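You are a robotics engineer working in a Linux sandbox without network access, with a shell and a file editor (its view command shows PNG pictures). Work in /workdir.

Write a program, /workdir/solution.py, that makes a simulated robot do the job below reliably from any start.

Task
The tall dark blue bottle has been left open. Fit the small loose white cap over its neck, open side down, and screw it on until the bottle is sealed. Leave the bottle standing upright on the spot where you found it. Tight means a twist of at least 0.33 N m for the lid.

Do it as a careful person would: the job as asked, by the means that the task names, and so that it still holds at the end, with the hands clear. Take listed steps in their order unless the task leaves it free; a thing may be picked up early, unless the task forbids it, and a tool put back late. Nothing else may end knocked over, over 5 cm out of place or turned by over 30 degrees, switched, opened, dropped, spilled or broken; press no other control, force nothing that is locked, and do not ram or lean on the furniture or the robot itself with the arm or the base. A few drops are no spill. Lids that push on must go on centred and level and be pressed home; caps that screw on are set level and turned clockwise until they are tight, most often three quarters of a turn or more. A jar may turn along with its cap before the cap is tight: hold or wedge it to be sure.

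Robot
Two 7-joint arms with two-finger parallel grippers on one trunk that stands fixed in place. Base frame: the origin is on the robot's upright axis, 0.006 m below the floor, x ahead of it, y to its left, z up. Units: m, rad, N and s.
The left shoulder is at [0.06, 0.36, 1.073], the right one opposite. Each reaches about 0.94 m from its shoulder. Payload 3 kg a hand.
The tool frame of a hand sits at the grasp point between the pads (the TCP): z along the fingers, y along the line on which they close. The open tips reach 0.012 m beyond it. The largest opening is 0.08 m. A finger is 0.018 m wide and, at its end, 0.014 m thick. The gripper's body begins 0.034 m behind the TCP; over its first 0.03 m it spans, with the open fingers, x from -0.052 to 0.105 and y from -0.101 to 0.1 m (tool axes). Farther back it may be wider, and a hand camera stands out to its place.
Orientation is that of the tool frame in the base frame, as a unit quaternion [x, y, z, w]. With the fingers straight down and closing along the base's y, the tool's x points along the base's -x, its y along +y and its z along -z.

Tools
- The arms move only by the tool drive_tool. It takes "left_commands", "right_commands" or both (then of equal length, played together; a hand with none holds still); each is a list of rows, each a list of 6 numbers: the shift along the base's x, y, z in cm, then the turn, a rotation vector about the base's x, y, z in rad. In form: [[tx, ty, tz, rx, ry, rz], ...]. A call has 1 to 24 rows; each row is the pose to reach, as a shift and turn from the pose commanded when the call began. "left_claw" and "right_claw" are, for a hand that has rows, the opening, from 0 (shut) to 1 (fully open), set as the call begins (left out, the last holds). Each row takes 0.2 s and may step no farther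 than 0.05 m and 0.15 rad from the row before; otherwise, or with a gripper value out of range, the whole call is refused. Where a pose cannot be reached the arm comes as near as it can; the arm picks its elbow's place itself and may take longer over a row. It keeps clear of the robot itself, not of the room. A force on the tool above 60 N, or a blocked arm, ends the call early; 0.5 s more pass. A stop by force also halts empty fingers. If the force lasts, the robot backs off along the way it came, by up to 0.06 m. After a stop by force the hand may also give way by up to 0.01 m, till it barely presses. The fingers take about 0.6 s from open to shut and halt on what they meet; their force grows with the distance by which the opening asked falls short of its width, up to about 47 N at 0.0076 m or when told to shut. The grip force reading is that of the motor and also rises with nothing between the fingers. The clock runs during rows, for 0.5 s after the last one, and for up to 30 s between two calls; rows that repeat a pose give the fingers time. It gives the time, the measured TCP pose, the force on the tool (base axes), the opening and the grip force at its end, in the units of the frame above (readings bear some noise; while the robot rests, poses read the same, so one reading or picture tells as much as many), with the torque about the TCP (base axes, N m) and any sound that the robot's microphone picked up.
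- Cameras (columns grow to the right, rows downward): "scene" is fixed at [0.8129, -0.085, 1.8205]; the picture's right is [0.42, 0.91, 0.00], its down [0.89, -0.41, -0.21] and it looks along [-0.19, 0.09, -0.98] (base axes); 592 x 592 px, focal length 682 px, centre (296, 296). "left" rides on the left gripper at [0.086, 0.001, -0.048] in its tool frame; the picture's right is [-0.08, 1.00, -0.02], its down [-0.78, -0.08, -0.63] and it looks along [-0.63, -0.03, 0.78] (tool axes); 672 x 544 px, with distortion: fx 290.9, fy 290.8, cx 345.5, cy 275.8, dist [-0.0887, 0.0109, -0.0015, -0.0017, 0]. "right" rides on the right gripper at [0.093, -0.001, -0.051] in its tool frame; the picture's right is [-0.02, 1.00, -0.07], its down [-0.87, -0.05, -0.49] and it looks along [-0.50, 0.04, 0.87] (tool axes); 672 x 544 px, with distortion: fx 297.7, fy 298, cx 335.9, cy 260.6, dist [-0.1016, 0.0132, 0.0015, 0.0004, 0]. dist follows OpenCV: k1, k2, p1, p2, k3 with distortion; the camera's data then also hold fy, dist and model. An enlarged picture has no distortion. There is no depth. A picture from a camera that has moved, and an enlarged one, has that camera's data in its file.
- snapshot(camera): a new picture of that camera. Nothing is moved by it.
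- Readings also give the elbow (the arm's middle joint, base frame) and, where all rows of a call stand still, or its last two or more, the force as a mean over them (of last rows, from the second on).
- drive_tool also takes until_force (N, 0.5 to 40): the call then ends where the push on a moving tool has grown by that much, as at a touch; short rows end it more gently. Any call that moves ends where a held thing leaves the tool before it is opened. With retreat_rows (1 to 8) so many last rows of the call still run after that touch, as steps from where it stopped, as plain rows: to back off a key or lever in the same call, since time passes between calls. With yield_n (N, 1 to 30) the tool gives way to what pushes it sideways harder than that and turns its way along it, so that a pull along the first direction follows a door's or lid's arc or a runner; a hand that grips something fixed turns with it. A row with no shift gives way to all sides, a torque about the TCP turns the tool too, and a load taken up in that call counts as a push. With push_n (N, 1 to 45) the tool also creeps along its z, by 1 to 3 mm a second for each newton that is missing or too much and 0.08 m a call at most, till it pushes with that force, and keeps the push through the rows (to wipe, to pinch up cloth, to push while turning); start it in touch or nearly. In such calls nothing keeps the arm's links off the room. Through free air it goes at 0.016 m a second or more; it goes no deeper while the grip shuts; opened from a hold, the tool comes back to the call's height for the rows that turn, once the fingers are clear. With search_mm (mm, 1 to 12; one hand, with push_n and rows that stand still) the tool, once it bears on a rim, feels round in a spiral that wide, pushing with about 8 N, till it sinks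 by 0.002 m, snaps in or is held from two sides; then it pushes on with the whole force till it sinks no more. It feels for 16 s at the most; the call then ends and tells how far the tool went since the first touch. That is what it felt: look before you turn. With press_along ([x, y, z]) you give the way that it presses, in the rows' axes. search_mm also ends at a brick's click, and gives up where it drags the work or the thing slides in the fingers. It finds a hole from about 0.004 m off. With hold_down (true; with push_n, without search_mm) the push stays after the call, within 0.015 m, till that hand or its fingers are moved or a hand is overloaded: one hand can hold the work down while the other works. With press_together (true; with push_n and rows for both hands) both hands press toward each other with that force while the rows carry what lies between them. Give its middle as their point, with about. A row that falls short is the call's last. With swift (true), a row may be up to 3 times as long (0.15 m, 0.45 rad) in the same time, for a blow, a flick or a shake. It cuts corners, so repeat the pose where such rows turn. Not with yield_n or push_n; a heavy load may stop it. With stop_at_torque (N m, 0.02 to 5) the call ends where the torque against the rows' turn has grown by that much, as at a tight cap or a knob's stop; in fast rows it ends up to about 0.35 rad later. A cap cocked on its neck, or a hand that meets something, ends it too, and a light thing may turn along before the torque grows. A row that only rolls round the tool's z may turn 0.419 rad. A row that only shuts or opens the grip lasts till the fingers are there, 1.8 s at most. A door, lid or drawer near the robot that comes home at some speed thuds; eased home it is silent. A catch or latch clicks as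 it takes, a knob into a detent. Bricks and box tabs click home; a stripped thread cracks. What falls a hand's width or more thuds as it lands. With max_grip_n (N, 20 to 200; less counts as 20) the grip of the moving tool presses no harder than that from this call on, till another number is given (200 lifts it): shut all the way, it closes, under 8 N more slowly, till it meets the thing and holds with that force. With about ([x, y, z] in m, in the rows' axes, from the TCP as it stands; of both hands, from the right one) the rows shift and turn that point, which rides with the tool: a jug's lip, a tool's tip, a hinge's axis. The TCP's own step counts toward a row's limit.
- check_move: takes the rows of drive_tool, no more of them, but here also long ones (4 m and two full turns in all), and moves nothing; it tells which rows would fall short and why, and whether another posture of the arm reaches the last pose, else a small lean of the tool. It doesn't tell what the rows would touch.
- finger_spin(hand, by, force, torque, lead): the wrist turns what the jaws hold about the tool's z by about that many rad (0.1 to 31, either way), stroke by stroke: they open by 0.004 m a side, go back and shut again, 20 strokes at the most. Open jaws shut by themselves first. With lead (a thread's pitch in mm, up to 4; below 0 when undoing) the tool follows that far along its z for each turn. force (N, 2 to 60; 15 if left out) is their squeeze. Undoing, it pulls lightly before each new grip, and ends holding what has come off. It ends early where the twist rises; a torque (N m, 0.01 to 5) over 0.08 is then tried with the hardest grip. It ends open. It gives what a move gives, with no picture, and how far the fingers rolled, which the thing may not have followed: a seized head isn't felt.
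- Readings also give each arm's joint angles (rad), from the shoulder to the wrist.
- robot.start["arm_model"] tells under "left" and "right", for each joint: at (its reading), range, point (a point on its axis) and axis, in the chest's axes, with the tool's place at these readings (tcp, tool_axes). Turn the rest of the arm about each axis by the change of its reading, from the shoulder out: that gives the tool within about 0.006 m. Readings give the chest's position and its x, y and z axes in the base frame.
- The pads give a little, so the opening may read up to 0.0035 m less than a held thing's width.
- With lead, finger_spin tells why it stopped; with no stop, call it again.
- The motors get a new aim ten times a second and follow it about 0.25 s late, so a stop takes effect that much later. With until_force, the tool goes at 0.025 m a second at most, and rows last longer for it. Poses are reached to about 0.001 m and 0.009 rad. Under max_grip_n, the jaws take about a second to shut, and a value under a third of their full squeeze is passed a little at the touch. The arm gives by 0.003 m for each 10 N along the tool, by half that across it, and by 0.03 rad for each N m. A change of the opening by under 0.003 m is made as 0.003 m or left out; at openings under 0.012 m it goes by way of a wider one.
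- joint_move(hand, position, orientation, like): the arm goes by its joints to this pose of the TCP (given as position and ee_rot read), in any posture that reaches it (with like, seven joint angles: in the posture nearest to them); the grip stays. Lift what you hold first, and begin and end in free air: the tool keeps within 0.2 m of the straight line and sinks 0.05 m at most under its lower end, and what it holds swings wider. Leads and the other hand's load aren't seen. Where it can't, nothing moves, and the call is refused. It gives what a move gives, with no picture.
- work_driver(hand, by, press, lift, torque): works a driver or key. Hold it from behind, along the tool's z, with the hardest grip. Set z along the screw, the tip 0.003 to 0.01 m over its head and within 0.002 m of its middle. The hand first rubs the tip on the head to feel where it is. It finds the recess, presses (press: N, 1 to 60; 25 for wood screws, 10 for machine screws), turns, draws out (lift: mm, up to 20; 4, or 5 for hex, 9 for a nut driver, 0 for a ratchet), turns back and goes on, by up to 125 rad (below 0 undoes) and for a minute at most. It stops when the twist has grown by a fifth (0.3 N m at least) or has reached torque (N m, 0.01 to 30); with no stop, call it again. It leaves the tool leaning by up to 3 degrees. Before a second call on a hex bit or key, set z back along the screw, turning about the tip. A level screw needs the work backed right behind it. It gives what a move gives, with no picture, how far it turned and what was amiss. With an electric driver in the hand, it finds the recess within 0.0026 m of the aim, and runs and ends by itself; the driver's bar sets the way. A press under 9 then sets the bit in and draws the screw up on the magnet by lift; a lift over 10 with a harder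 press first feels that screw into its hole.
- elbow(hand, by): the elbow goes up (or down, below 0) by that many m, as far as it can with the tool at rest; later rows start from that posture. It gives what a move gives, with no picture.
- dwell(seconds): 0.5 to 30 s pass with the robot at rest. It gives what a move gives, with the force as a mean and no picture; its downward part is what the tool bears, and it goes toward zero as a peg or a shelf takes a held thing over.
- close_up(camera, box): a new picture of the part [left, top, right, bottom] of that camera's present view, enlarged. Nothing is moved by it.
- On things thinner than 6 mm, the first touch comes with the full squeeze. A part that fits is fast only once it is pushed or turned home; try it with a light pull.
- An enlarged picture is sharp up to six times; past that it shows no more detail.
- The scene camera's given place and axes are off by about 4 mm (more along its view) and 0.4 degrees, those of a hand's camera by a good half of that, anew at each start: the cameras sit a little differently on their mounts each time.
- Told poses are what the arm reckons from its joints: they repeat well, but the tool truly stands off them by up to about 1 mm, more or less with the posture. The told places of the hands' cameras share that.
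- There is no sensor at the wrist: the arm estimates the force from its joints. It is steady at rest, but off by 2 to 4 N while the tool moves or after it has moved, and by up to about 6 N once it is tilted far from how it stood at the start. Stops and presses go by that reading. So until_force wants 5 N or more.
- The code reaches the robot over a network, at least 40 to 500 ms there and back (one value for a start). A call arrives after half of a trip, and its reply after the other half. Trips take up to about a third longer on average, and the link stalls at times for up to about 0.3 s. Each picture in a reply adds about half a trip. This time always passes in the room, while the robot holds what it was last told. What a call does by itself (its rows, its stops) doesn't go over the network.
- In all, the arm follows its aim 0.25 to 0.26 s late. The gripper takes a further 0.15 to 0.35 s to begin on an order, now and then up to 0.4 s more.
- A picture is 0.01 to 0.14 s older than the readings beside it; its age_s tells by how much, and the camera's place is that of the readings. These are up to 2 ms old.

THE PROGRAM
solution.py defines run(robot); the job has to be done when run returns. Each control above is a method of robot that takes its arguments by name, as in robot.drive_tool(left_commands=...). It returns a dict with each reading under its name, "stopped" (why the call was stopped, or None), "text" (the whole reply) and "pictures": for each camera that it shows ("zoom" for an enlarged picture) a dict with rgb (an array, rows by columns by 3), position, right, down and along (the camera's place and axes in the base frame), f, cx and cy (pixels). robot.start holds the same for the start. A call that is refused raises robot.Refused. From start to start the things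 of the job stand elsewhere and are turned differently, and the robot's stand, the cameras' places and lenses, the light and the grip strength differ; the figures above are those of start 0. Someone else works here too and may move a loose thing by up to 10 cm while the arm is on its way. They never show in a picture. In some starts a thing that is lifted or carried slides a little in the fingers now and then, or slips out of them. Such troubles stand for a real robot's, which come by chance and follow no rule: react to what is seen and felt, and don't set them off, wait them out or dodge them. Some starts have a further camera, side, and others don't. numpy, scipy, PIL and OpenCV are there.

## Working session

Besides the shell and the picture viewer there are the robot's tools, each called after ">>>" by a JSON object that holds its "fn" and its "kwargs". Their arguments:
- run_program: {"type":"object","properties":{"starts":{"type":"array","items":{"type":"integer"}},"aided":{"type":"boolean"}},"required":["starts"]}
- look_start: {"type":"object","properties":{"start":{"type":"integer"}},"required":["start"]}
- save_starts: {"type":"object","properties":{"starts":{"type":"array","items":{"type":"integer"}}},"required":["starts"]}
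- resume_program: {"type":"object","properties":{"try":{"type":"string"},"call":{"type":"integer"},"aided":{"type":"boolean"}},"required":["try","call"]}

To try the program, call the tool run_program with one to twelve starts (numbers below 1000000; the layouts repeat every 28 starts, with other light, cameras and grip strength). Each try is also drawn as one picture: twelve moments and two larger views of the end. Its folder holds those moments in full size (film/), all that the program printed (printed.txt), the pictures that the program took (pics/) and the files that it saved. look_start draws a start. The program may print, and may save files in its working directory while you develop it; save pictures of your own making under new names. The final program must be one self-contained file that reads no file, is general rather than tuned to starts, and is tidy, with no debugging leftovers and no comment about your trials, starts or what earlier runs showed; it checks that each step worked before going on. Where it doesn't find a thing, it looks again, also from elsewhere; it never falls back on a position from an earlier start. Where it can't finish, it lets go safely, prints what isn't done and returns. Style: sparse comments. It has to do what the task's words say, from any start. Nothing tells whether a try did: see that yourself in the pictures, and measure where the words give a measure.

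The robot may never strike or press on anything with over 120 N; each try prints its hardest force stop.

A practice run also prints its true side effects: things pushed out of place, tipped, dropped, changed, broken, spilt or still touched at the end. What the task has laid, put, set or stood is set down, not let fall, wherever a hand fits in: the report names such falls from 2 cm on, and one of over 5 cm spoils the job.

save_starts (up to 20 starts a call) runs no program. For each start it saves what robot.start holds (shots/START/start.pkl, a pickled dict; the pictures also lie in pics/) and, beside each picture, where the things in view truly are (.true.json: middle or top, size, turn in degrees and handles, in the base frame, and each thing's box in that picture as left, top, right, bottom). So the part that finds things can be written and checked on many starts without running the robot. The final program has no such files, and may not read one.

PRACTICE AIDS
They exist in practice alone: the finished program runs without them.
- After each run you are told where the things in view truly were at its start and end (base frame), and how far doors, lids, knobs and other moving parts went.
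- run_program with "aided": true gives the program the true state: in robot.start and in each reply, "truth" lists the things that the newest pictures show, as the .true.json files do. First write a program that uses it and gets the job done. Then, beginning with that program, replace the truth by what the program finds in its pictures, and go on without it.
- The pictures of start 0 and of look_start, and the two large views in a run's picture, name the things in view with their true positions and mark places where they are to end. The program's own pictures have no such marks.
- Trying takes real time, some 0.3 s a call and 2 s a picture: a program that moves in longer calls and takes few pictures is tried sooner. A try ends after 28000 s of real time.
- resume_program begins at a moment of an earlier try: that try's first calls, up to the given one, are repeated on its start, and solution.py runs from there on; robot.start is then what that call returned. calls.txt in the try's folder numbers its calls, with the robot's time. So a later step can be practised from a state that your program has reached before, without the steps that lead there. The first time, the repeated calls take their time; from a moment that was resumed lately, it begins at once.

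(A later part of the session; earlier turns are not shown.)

View /workdir/dev/s0.png

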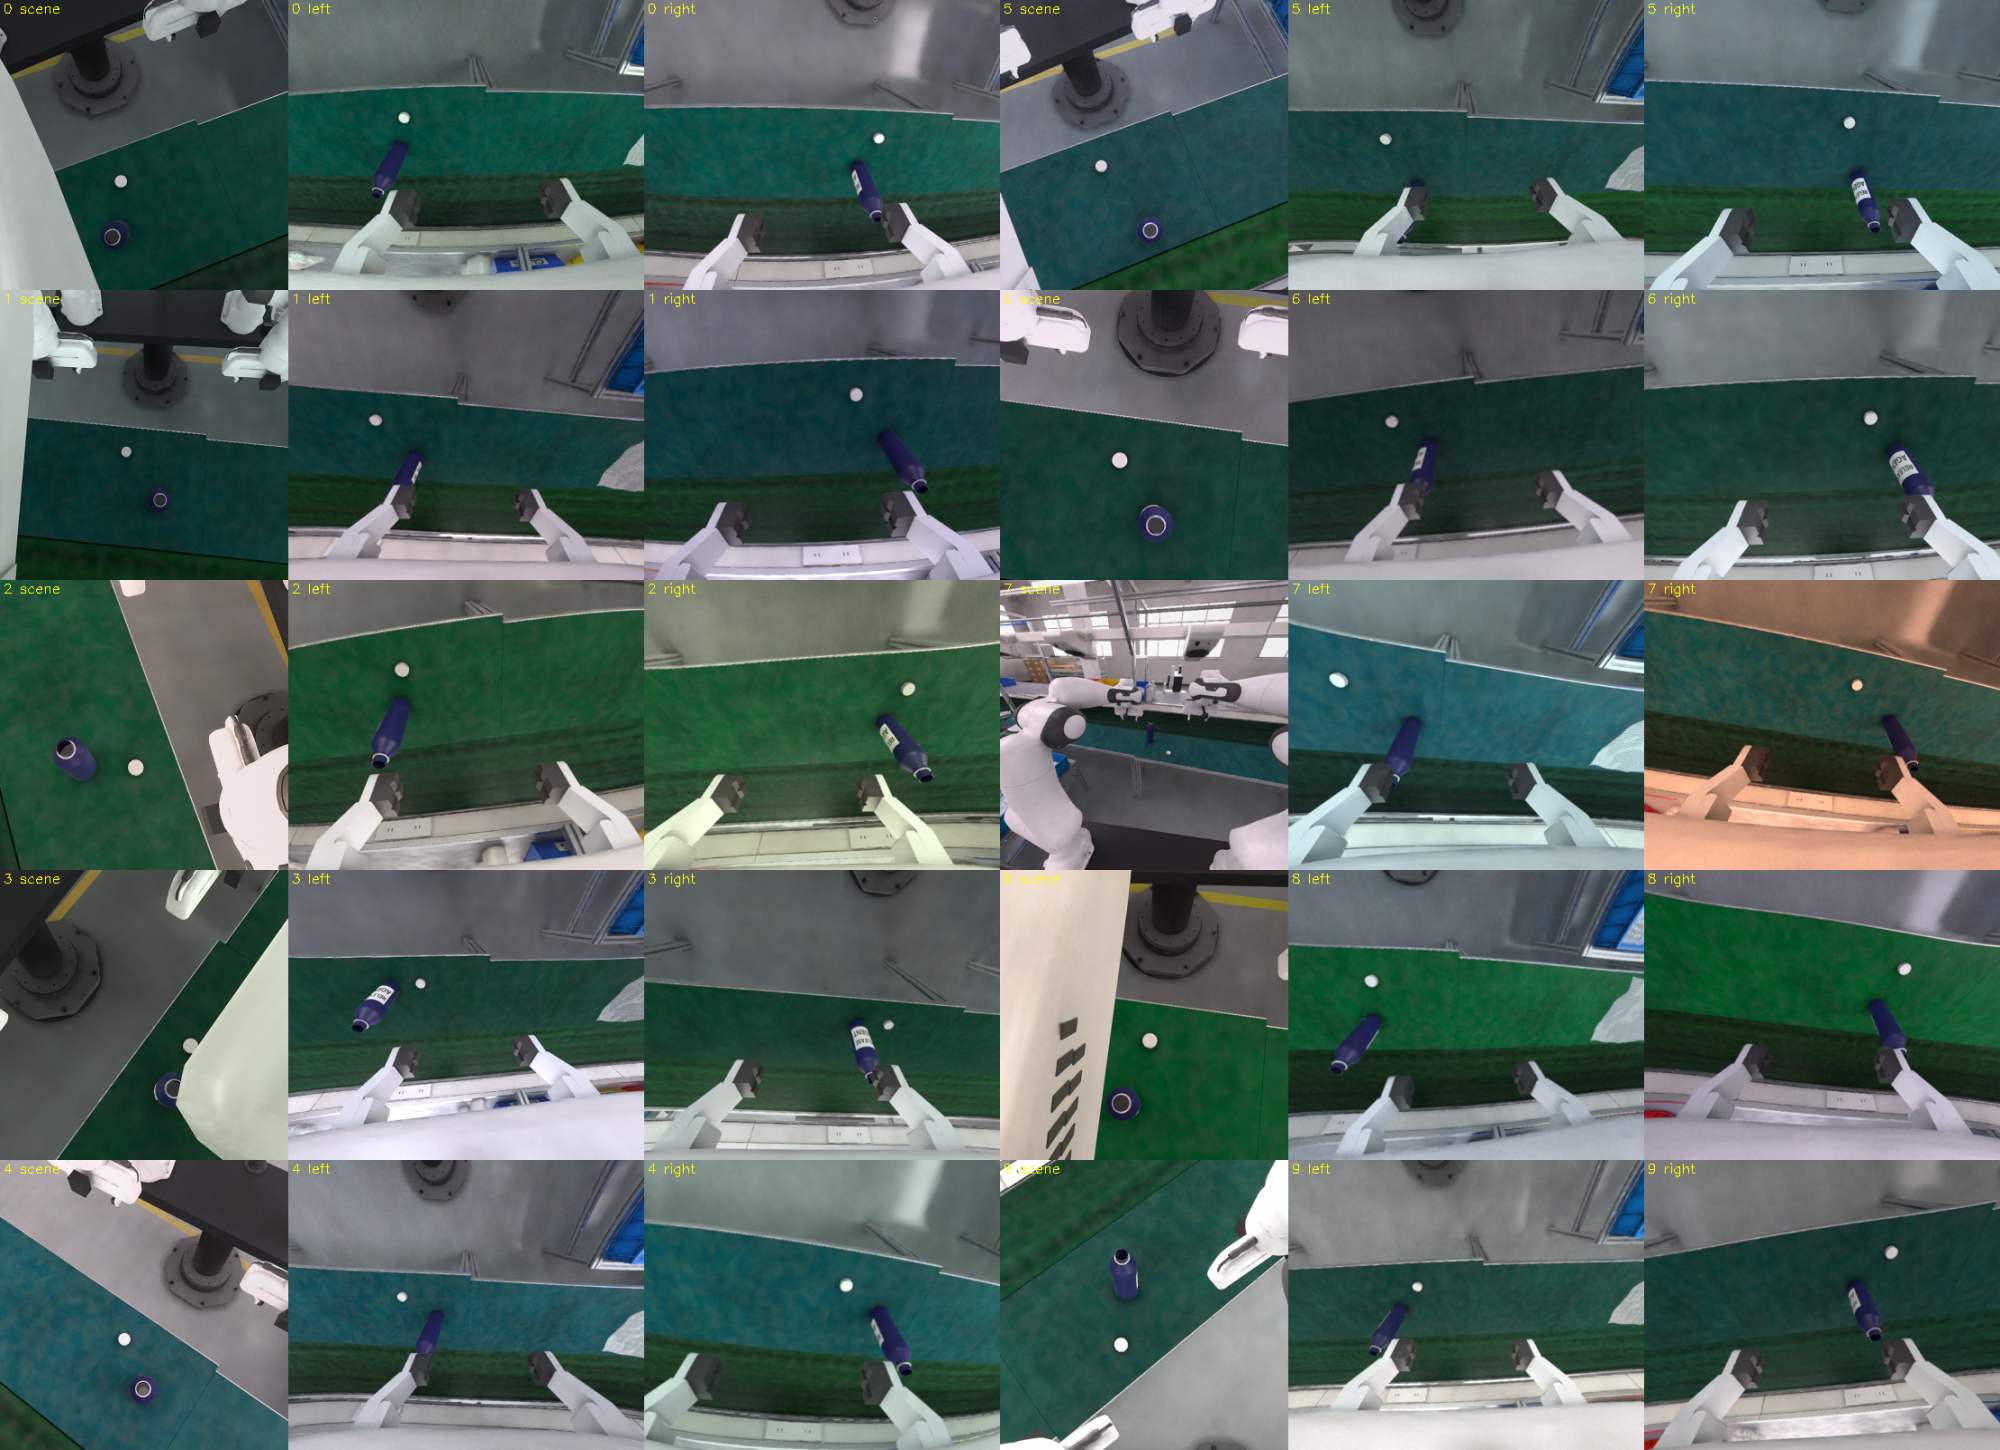

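View /workdir/dev/s1.png

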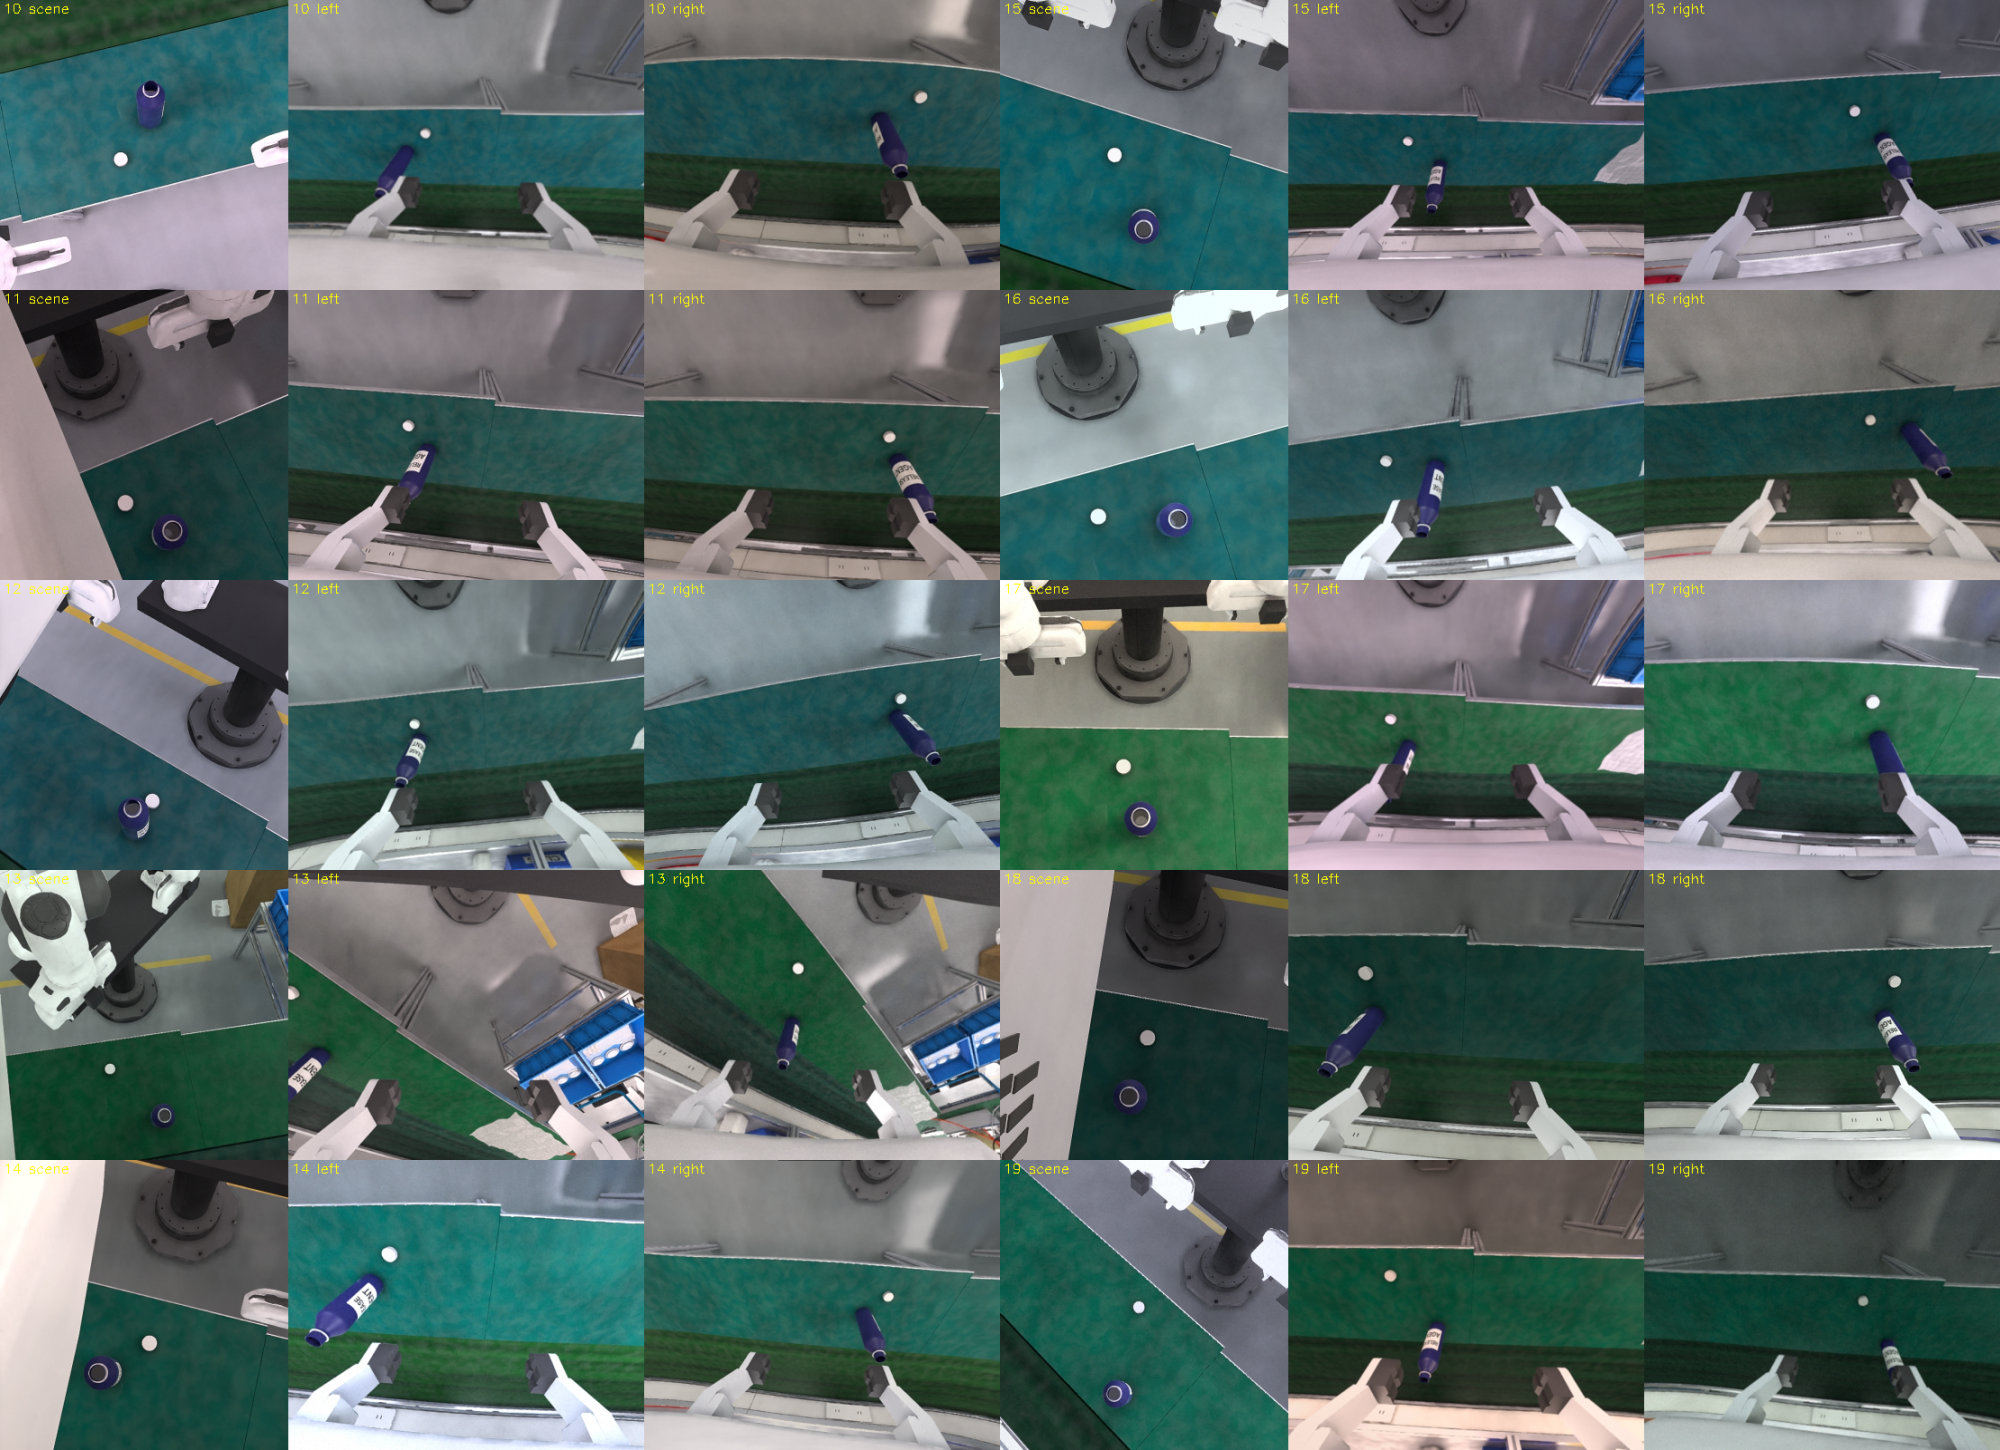

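View /workdir/dev/s2.png

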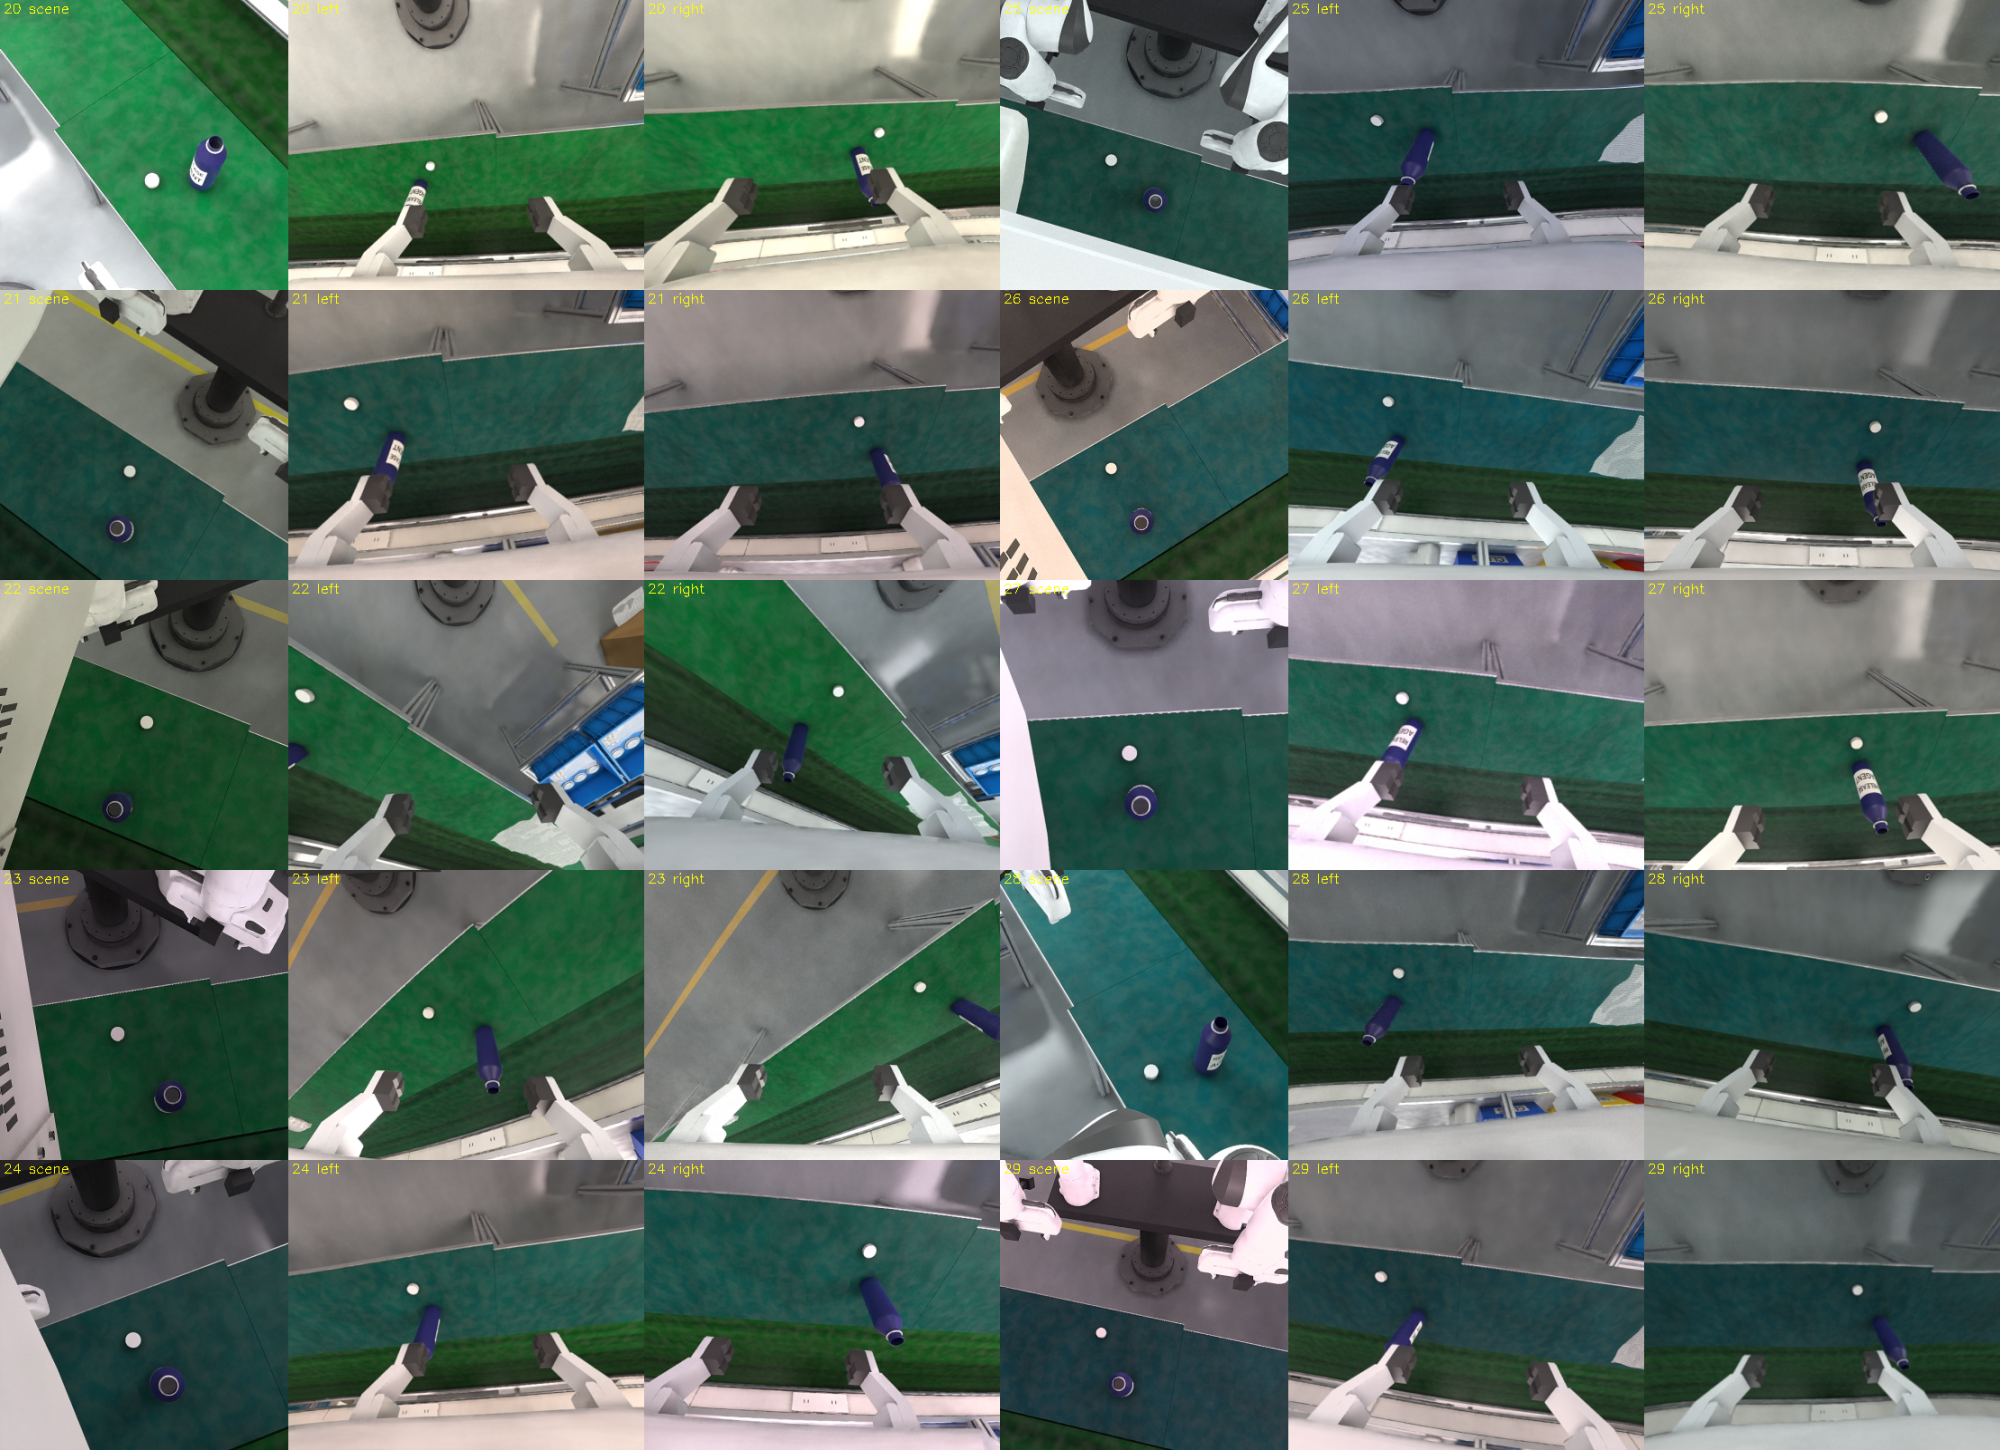

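```bash
cd /workdir; python3 -c "
import pickle, json, glob, numpy as np
for i in list(range(39))+[41]:
    s=pickle.load(open(f'shots/{i}/start.pkl','rb'))
    th={}
    for f in glob.glob(f'shots/{i}/pics/*.true.json'):
        for t in json.load(open(f))['things']: th[t['name']]=t
    b=th.pop('release agent bottle')
    print(i,b['centre'][:2],b['foot_top_z'],b['size'][0],'L',s['left_position'],'R',s['right_position'],[(k[:20],v['centre']) for k,v in th.items() if 'centre' in v and v['centre'][2]<1.3][:3], len(th))
"
```

```text
0 [0.83, -0.175] [0.751, 0.999] 0.07 L [0.5268, 0.1531, 1.2265] R [0.49, -0.3444, 1.2133] [] 0
1 [0.866, 0.015] [0.753, 1.001] 0.07 L [0.5605, 0.2345, 1.1671] R [0.5955, -0.2469, 1.2348] [] 0
2 [0.799, 0.021] [0.744, 0.992] 0.07 L [0.5643, 0.2128, 1.2077] R [0.6132, -0.2503, 1.1336] [] 0
3 [0.74, -0.197] [0.737, 0.985] 0.07 L [0.5929, 0.0875, 1.1945] R [0.4556, -0.3653, 1.1521] [] 0
4 [0.801, 0.058] [0.749, 0.997] 0.07 L [0.5444, 0.2219, 1.1794] R [0.5119, -0.2235, 1.2101] [] 0
5 [0.898, -0.053] [0.749, 0.997] 0.07 L [0.495, 0.2064, 1.1331] R [0.4949, -0.216, 1.2224] [] 0
6 [0.848, 0.046] [0.738, 0.986] 0.07 L [0.5515, 0.2145, 1.1716] R [0.5866, -0.2014, 1.1516] [] 0
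7 [0.9, 0.051] [0.743, 0.991] 0.07 L [0.6657, 0.2021, 1.1356] R [0.6074, -0.2575, 1.1959] [] 1
8 [0.823, -0.138] [0.739, 0.987] 0.07 L [0.627, 0.1963, 1.1857] R [0.5885, -0.3586, 1.1577] [] 0
9 [0.811, -0.083] [0.748, 0.996] 0.07 L [0.4936, 0.2268, 1.1998] R [0.5793, -0.219, 1.2009] [] 0
10 [0.826, -0.122] [0.744, 0.992] 0.07 L [0.528, 0.1705, 1.1724] R [0.598, -0.3213, 1.2029] [] 0
11 [0.84, -0.004] [0.748, 0.996] 0.07 L [0.5589, 0.1669, 1.1443] R [0.5435, -0.2851, 1.1635] [] 0
12 [0.814, -0.017] [0.744, 0.992] 0.07 L [0.5349, 0.1965, 1.2188] R [0.5955, -0.3096, 1.1893] [] 0
13 [0.696, -0.569] [0.742, 0.99] 0.07 L [0.3326, -0.0448, 1.1302] R [0.3894, -0.4985, 1.2232] [] 0
14 [0.774, -0.095] [0.746, 0.994] 0.07 L [0.6144, 0.2092, 1.1337] R [0.5652, -0.2759, 1.1938] [] 0
15 [0.832, 0.122] [0.74, 0.988] 0.07 L [0.4688, 0.2169, 1.1654] R [0.5331, -0.1327, 1.1869] [] 0
16 [0.778, 0.161] [0.74, 0.988] 0.07 L [0.463, 0.3116, 1.1334] R [0.5324, -0.1645, 1.1973] [] 0
17 [0.834, -0.037] [0.74, 0.988] 0.07 L [0.4886, 0.1938, 1.1374] R [0.5591, -0.2173, 1.1278] [] 0
18 [0.851, 0.012] [0.741, 0.989] 0.07 L [0.6244, 0.3062, 1.1421] R [0.6376, -0.2231, 1.1526] [] 0
19 [0.902, 0.116] [0.748, 0.996] 0.07 L [0.5281, 0.2409, 1.2202] R [0.5165, -0.1275, 1.1694] [] 0
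20 [0.862, -0.093] [0.744, 0.992] 0.07 L [0.4905, 0.1776, 1.1875] R [0.5084, -0.2725, 1.1397] [] 0
21 [0.893, 0.053] [0.749, 0.997] 0.07 L [0.5689, 0.2649, 1.1693] R [0.5333, -0.1949, 1.2363] [] 0
22 [0.676, -0.621] [0.741, 0.989] 0.07 L [0.4848, -0.0019, 1.1248] R [0.3398, -0.4977, 1.1597] [] 0
23 [0.655, 0.655] [0.745, 0.993] 0.07 L [0.3759, 0.5697, 1.1801] R [0.4797, 0.074, 1.2101] [] 0
24 [0.806, -0.007] [0.74, 0.988] 0.07 L [0.5102, 0.1737, 1.1315] R [0.6375, -0.2378, 1.165] [] 0
25 [0.737, 0.112] [0.736, 0.984] 0.07 L [0.5566, 0.2626, 1.1239] R [0.56, -0.2251, 1.1322] [] 0
26 [0.907, -0.129] [0.751, 0.999] 0.07 L [0.5919, 0.1896, 1.2315] R [0.5234, -0.2978, 1.1582] [] 0
27 [0.852, -0.043] [0.747, 0.995] 0.07 L [0.5656, 0.1849, 1.1597] R [0.4901, -0.1901, 1.1765] [] 0
28 [0.83, -0.175] [0.751, 0.999] 0.07 L [0.6098, 0.1432, 1.2379] R [0.5439, -0.438, 1.1523] [] 0
29 [0.866, 0.015] [0.753, 1.001] 0.07 L [0.5716, 0.264, 1.1668] R [0.5551, -0.2656, 1.199] [] 0
30 [0.799, 0.021] [0.744, 0.992] 0.07 L [0.5477, 0.2892, 1.2079] R [0.4842, -0.1993, 1.2062] [] 0
31 [0.74, -0.197] [0.737, 0.985] 0.07 L [0.5676, 0.0781, 1.1981] R [0.4977, -0.2767, 1.1213] [] 0
32 [0.801, 0.058] [0.749, 0.997] 0.07 L [0.5613, 0.2494, 1.1808] R [0.6301, -0.2732, 1.2306] [] 0
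33 [0.898, -0.053] [0.749, 0.997] 0.07 L [0.6296, 0.2165, 1.2365] R [0.5394, -0.2767, 1.1491] [] 0
34 [0.848, 0.046] [0.738, 0.986] 0.07 L [0.4772, 0.2122, 1.1825] R [0.519, -0.2395, 1.1687] [] 0
35 [0.9, 0.051] [0.743, 0.991] 0.07 L [0.5475, 0.2374, 1.1591] R [0.5319, -0.2748, 1.185] [] 0
36 [0.823, -0.138] [0.739, 0.987] 0.07 L [0.6481, 0.2267, 1.1742] R [0.4718, -0.3509, 1.1342] [] 0
37 [0.811, -0.083] [0.748, 0.996] 0.07 L [0.519, 0.1411, 1.2175] R [0.6244, -0.2391, 1.1855] [] 0
38 [0.826, -0.122] [0.744, 0.992] 0.07 L [0.5356, 0.2172, 1.2326] R [0.5483, -0.2997, 1.1511] [] 0
41 [0.696, -0.569] [0.742, 0.99] 0.07 L [0.5146, -0.0242, 1.2235] R [0.3544, -0.486, 1.152] [] 0
```

```bash
cd /workdir; cat > solution.py <<'E'
import numpy as np, pickle, time
from scipy.spatial.transform import Rotation as Rot
def run(robot):
    st={'r':robot.start}
    log=[]
    def go(h,p,R):
        r=st['r']; p0=np.array(r[h+'_position']); R0=Rot.from_quat(r[h+'_ee_rot'])
        d=np.array(p)-p0; w=(R*R0.inv()).as_rotvec()
        n=int(max(np.linalg.norm(d)/0.03,np.linalg.norm(w)/0.12))+1
        rows=[list(d*100*k/n)+list(w*k/n) for k in range(1,n+1)]
        print(robot.check_move(**{h+'_commands':rows}))
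        st['r']=robot.drive_tool(**{h+'_commands':rows})
        print(st['r']['text'], list(st['r'].keys()), list(st['r']['pictures']))
    def shot(c):
        r=robot.snapshot(camera=c); log.append(r); print(r['text']); return r['pictures'][c]
    def zoom(c,pic,P,half):
        d=np.array(P)-pic['position']; z=d@pic['along']
        u=pic['cx']+pic['f']*(d@pic['right'])/z; v=pic['cy']+pic['f']*(d@pic['down'])/z
        hh=pic['f']*half/z
        box=[int(u-hh),int(v-hh),int(u+hh),int(v+hh)]
        r=robot.close_up(camera=c,box=box); log.append(r)
        print(box,r['text'],{k:(v if k!='rgb' else v.shape) for k,v in r['pictures']['zoom'].items()})
    print(robot.start.get('truth'))
    D=Rot.from_quat([0,1,0,0])
    go('right',[0.66,-0.12,0.9],D)
    p=shot('right'); zoom('right',p,[0.69,-0.10,0.76],0.05)
    go('right',[0.66,-0.22,0.93],Rot.from_euler('z',0.25)*Rot.from_euler('y',-1.0)*D)
    p=shot('right'); zoom('right',p,[0.83,-0.175,0.975],0.05); zoom('right',p,[0.83,-0.175,0.875],0.16)
    print(robot.check_move(left_commands=[[37,-10,-22,0,0,0]])['text'])
    pickle.dump(log,open('log.pkl','wb'))
E
```

```text
(no output)
```

>>> {"fn": "run_program", "kwargs": {"starts": [0], "aided": true}}

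```text
start 0: the program ran to its end; ended at 11 s after 10 calls; force stops 0; side effects: none; picture: runs/003_start0/film.png
truly, at the start (base frame, m): release agent bottle middle [0.83, -0.175, 0.875], turned 24.0 degrees
truly, at the end (base frame, m): release agent bottle middle [0.83, -0.175, 0.875], turned 24.0 degrees
  0.9507]), 'right': array([0.0238, 0.9976, 0.0659]), 'down': array([ 0.869 , -0.0533,  0.4918]), 'along': array([ 0.4941,  0.0456, -0.8681]), 'f': 1221.9, 'cx': 278.9, 'cy': 205.7, 'age_s': 0.1, 'rgb': (544, 672, 3)}
{'stopped': None, 'text': 'every row is in reach', 'every row is in reach': '', 'truth': [{'name': 'release agent bottle', 'centre': [0.83, -0.175, 0.875], 'size': [0.07, 0.07, 0.248], 'yaw': 24.0, 'tilt': 0, 'foot_top_z': [0.751, 0.999]}], 'pictures': {}}
time_s: 9.7
left_position: [0.5269, 0.1531, 1.2265]
left_ee_rot: [-0.001, 1.0, 0.0, 0.0]
left_ft_force: [-0.9, -0.2, -0.5]
left_wrist_torque: [0.0, 0.06, 0.17]
left_opening: 0.08
left_finger_force: 0.0
left_joint angles: [0.304, -0.161, 0.103, 1.85, 0.017, 1.45, 0.405]
left_elbow: [0.0869, 0.3428, 1.398]
right_position: [0.6601, -0.2207, 0.9308]
right_ee_rot: [-0.112, 0.87, 0.062, 0.477]
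right_ft_force: [0.0, 1.5, -1.9]
right_wrist_torque: [-0.14, 0.01, -0.02]
right_opening: 0.08
right_finger_force: 0.0
right_joint angles: [1.573, 0.977, -1.3, 2.248, 2.555, 0.63, -1.749]
right_elbow: [0.1387, -0.086, 1.2309]
right joints allow a turn about the tool's z of: [4.712, -2.443]
chest position: [0.0001, 0.0001, 1.0727]
chest axes: [[1.0, 0.0, -0.0001], [0.0, 1.0, 0.0], [0.0001, 0.0, 1.0]] ['stopped', 'text', 'time_s', 'left_position', 'left_ee_rot', 'left_ft_force', 'left_wrist_torque', 'left_opening', 'left_finger_force', 'left_joint angles', 'left_elbow', 'right_position', 'right_ee_rot', 'right_ft_force', 'right_wrist_torque', 'right_opening', 'right_finger_force', 'right_joint angles', 'right_elbow', "right joints allow a turn about the tool's z of", 'chest position', 'chest axes', 'truth', 'pictures'] []
taken
[275, 328, 388, 440] 4.58 times; it has an f, cx and cy of its own {'position': array([ 0.5697, -0.2452,  0.8791]), 'right': array([-0.2921,  0.9546,  0.0577]), 'down': array([ 0.0659, -0.0401,  0.9971]), 'along': array([ 0.9542,  0.295 , -0.0511]), 'f': 1362.3, 'cx': 357.3, 'cy': -309.5, 'age_s': 0.081, 'rgb': (544, 672, 3)}
[148, 94, 502, 448] 1.41 times; it has an f, cx and cy of its own {'position': array([ 0.5697, -0.2452,  0.8791]), 'right': array([-0.2921,  0.9546,  0.0579]), 'down': array([ 0.0659, -0.0402,  0.9971]), 'along': array([ 0.9542,  0.295 , -0.0512]), 'f': 421.2, 'cx': 354.4, 'cy': 255.9, 'age_s': 0.091, 'rgb': (544, 672, 3)}
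left hand would fall short: row 1 (row 1: the arm is stretched; short by 0.132 m and 0.0 rad; no clear posture reaches the last pose from here)
```

```bash
cd /workdir; ls runs/003_start0 runs/003_start0/*/; cat runs/003_start0/calls.txt | cut -c1-200; python3 -c "
import cv2,glob,numpy as np
fs=sorted(f for f in glob.glob('runs/003_start0/pics/*.png') if '000_' not in f)
print(fs)
ims=[cv2.imread(f) for f in fs]
ims+= [np.zeros_like(ims[0])]*(6-len(ims))
cv2.imwrite('dev/a.png',np.vstack([np.hstack(ims[:3]),np.hstack(ims[3:6])]))
"
```

```text
runs/003_start0:
calls.txt
film
film.png
log.pkl
pics
printed.txt
solution.py

runs/003_start0/film/:
00_0s.png
01_0s.png
02_5s.png
03_5s.png
04_5s.png
05_5s.png
06_10s.png
07_10s.png
08_10s.png
09_10s.png
10_11s.png
11_11s.png

runs/003_start0/pics/:
000_left.json
000_left.png
000_right.json
000_right.png
000_scene.json
000_scene.png
003_right.json
003_right.png
004_zoom.json
004_zoom.png
008_right.json
008_right.png
009_zoom.json
009_zoom.png
011_zoom.json
011_zoom.png
1 0.2 s check_move
2 4.0 s drive_tool
3 4.2 s snapshot
4 4.6 s close_up
5 5.1 s check_move
6 9.7 s drive_tool
7 9.9 s snapshot
8 10.3 s close_up
9 10.8 s close_up
10 11.2 s check_move
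['runs/003_start0/pics/003_right.png', 'runs/003_start0/pics/004_zoom.png', 'runs/003_start0/pics/008_right.png', 'runs/003_start0/pics/009_zoom.png', 'runs/003_start0/pics/011_zoom.png']
```

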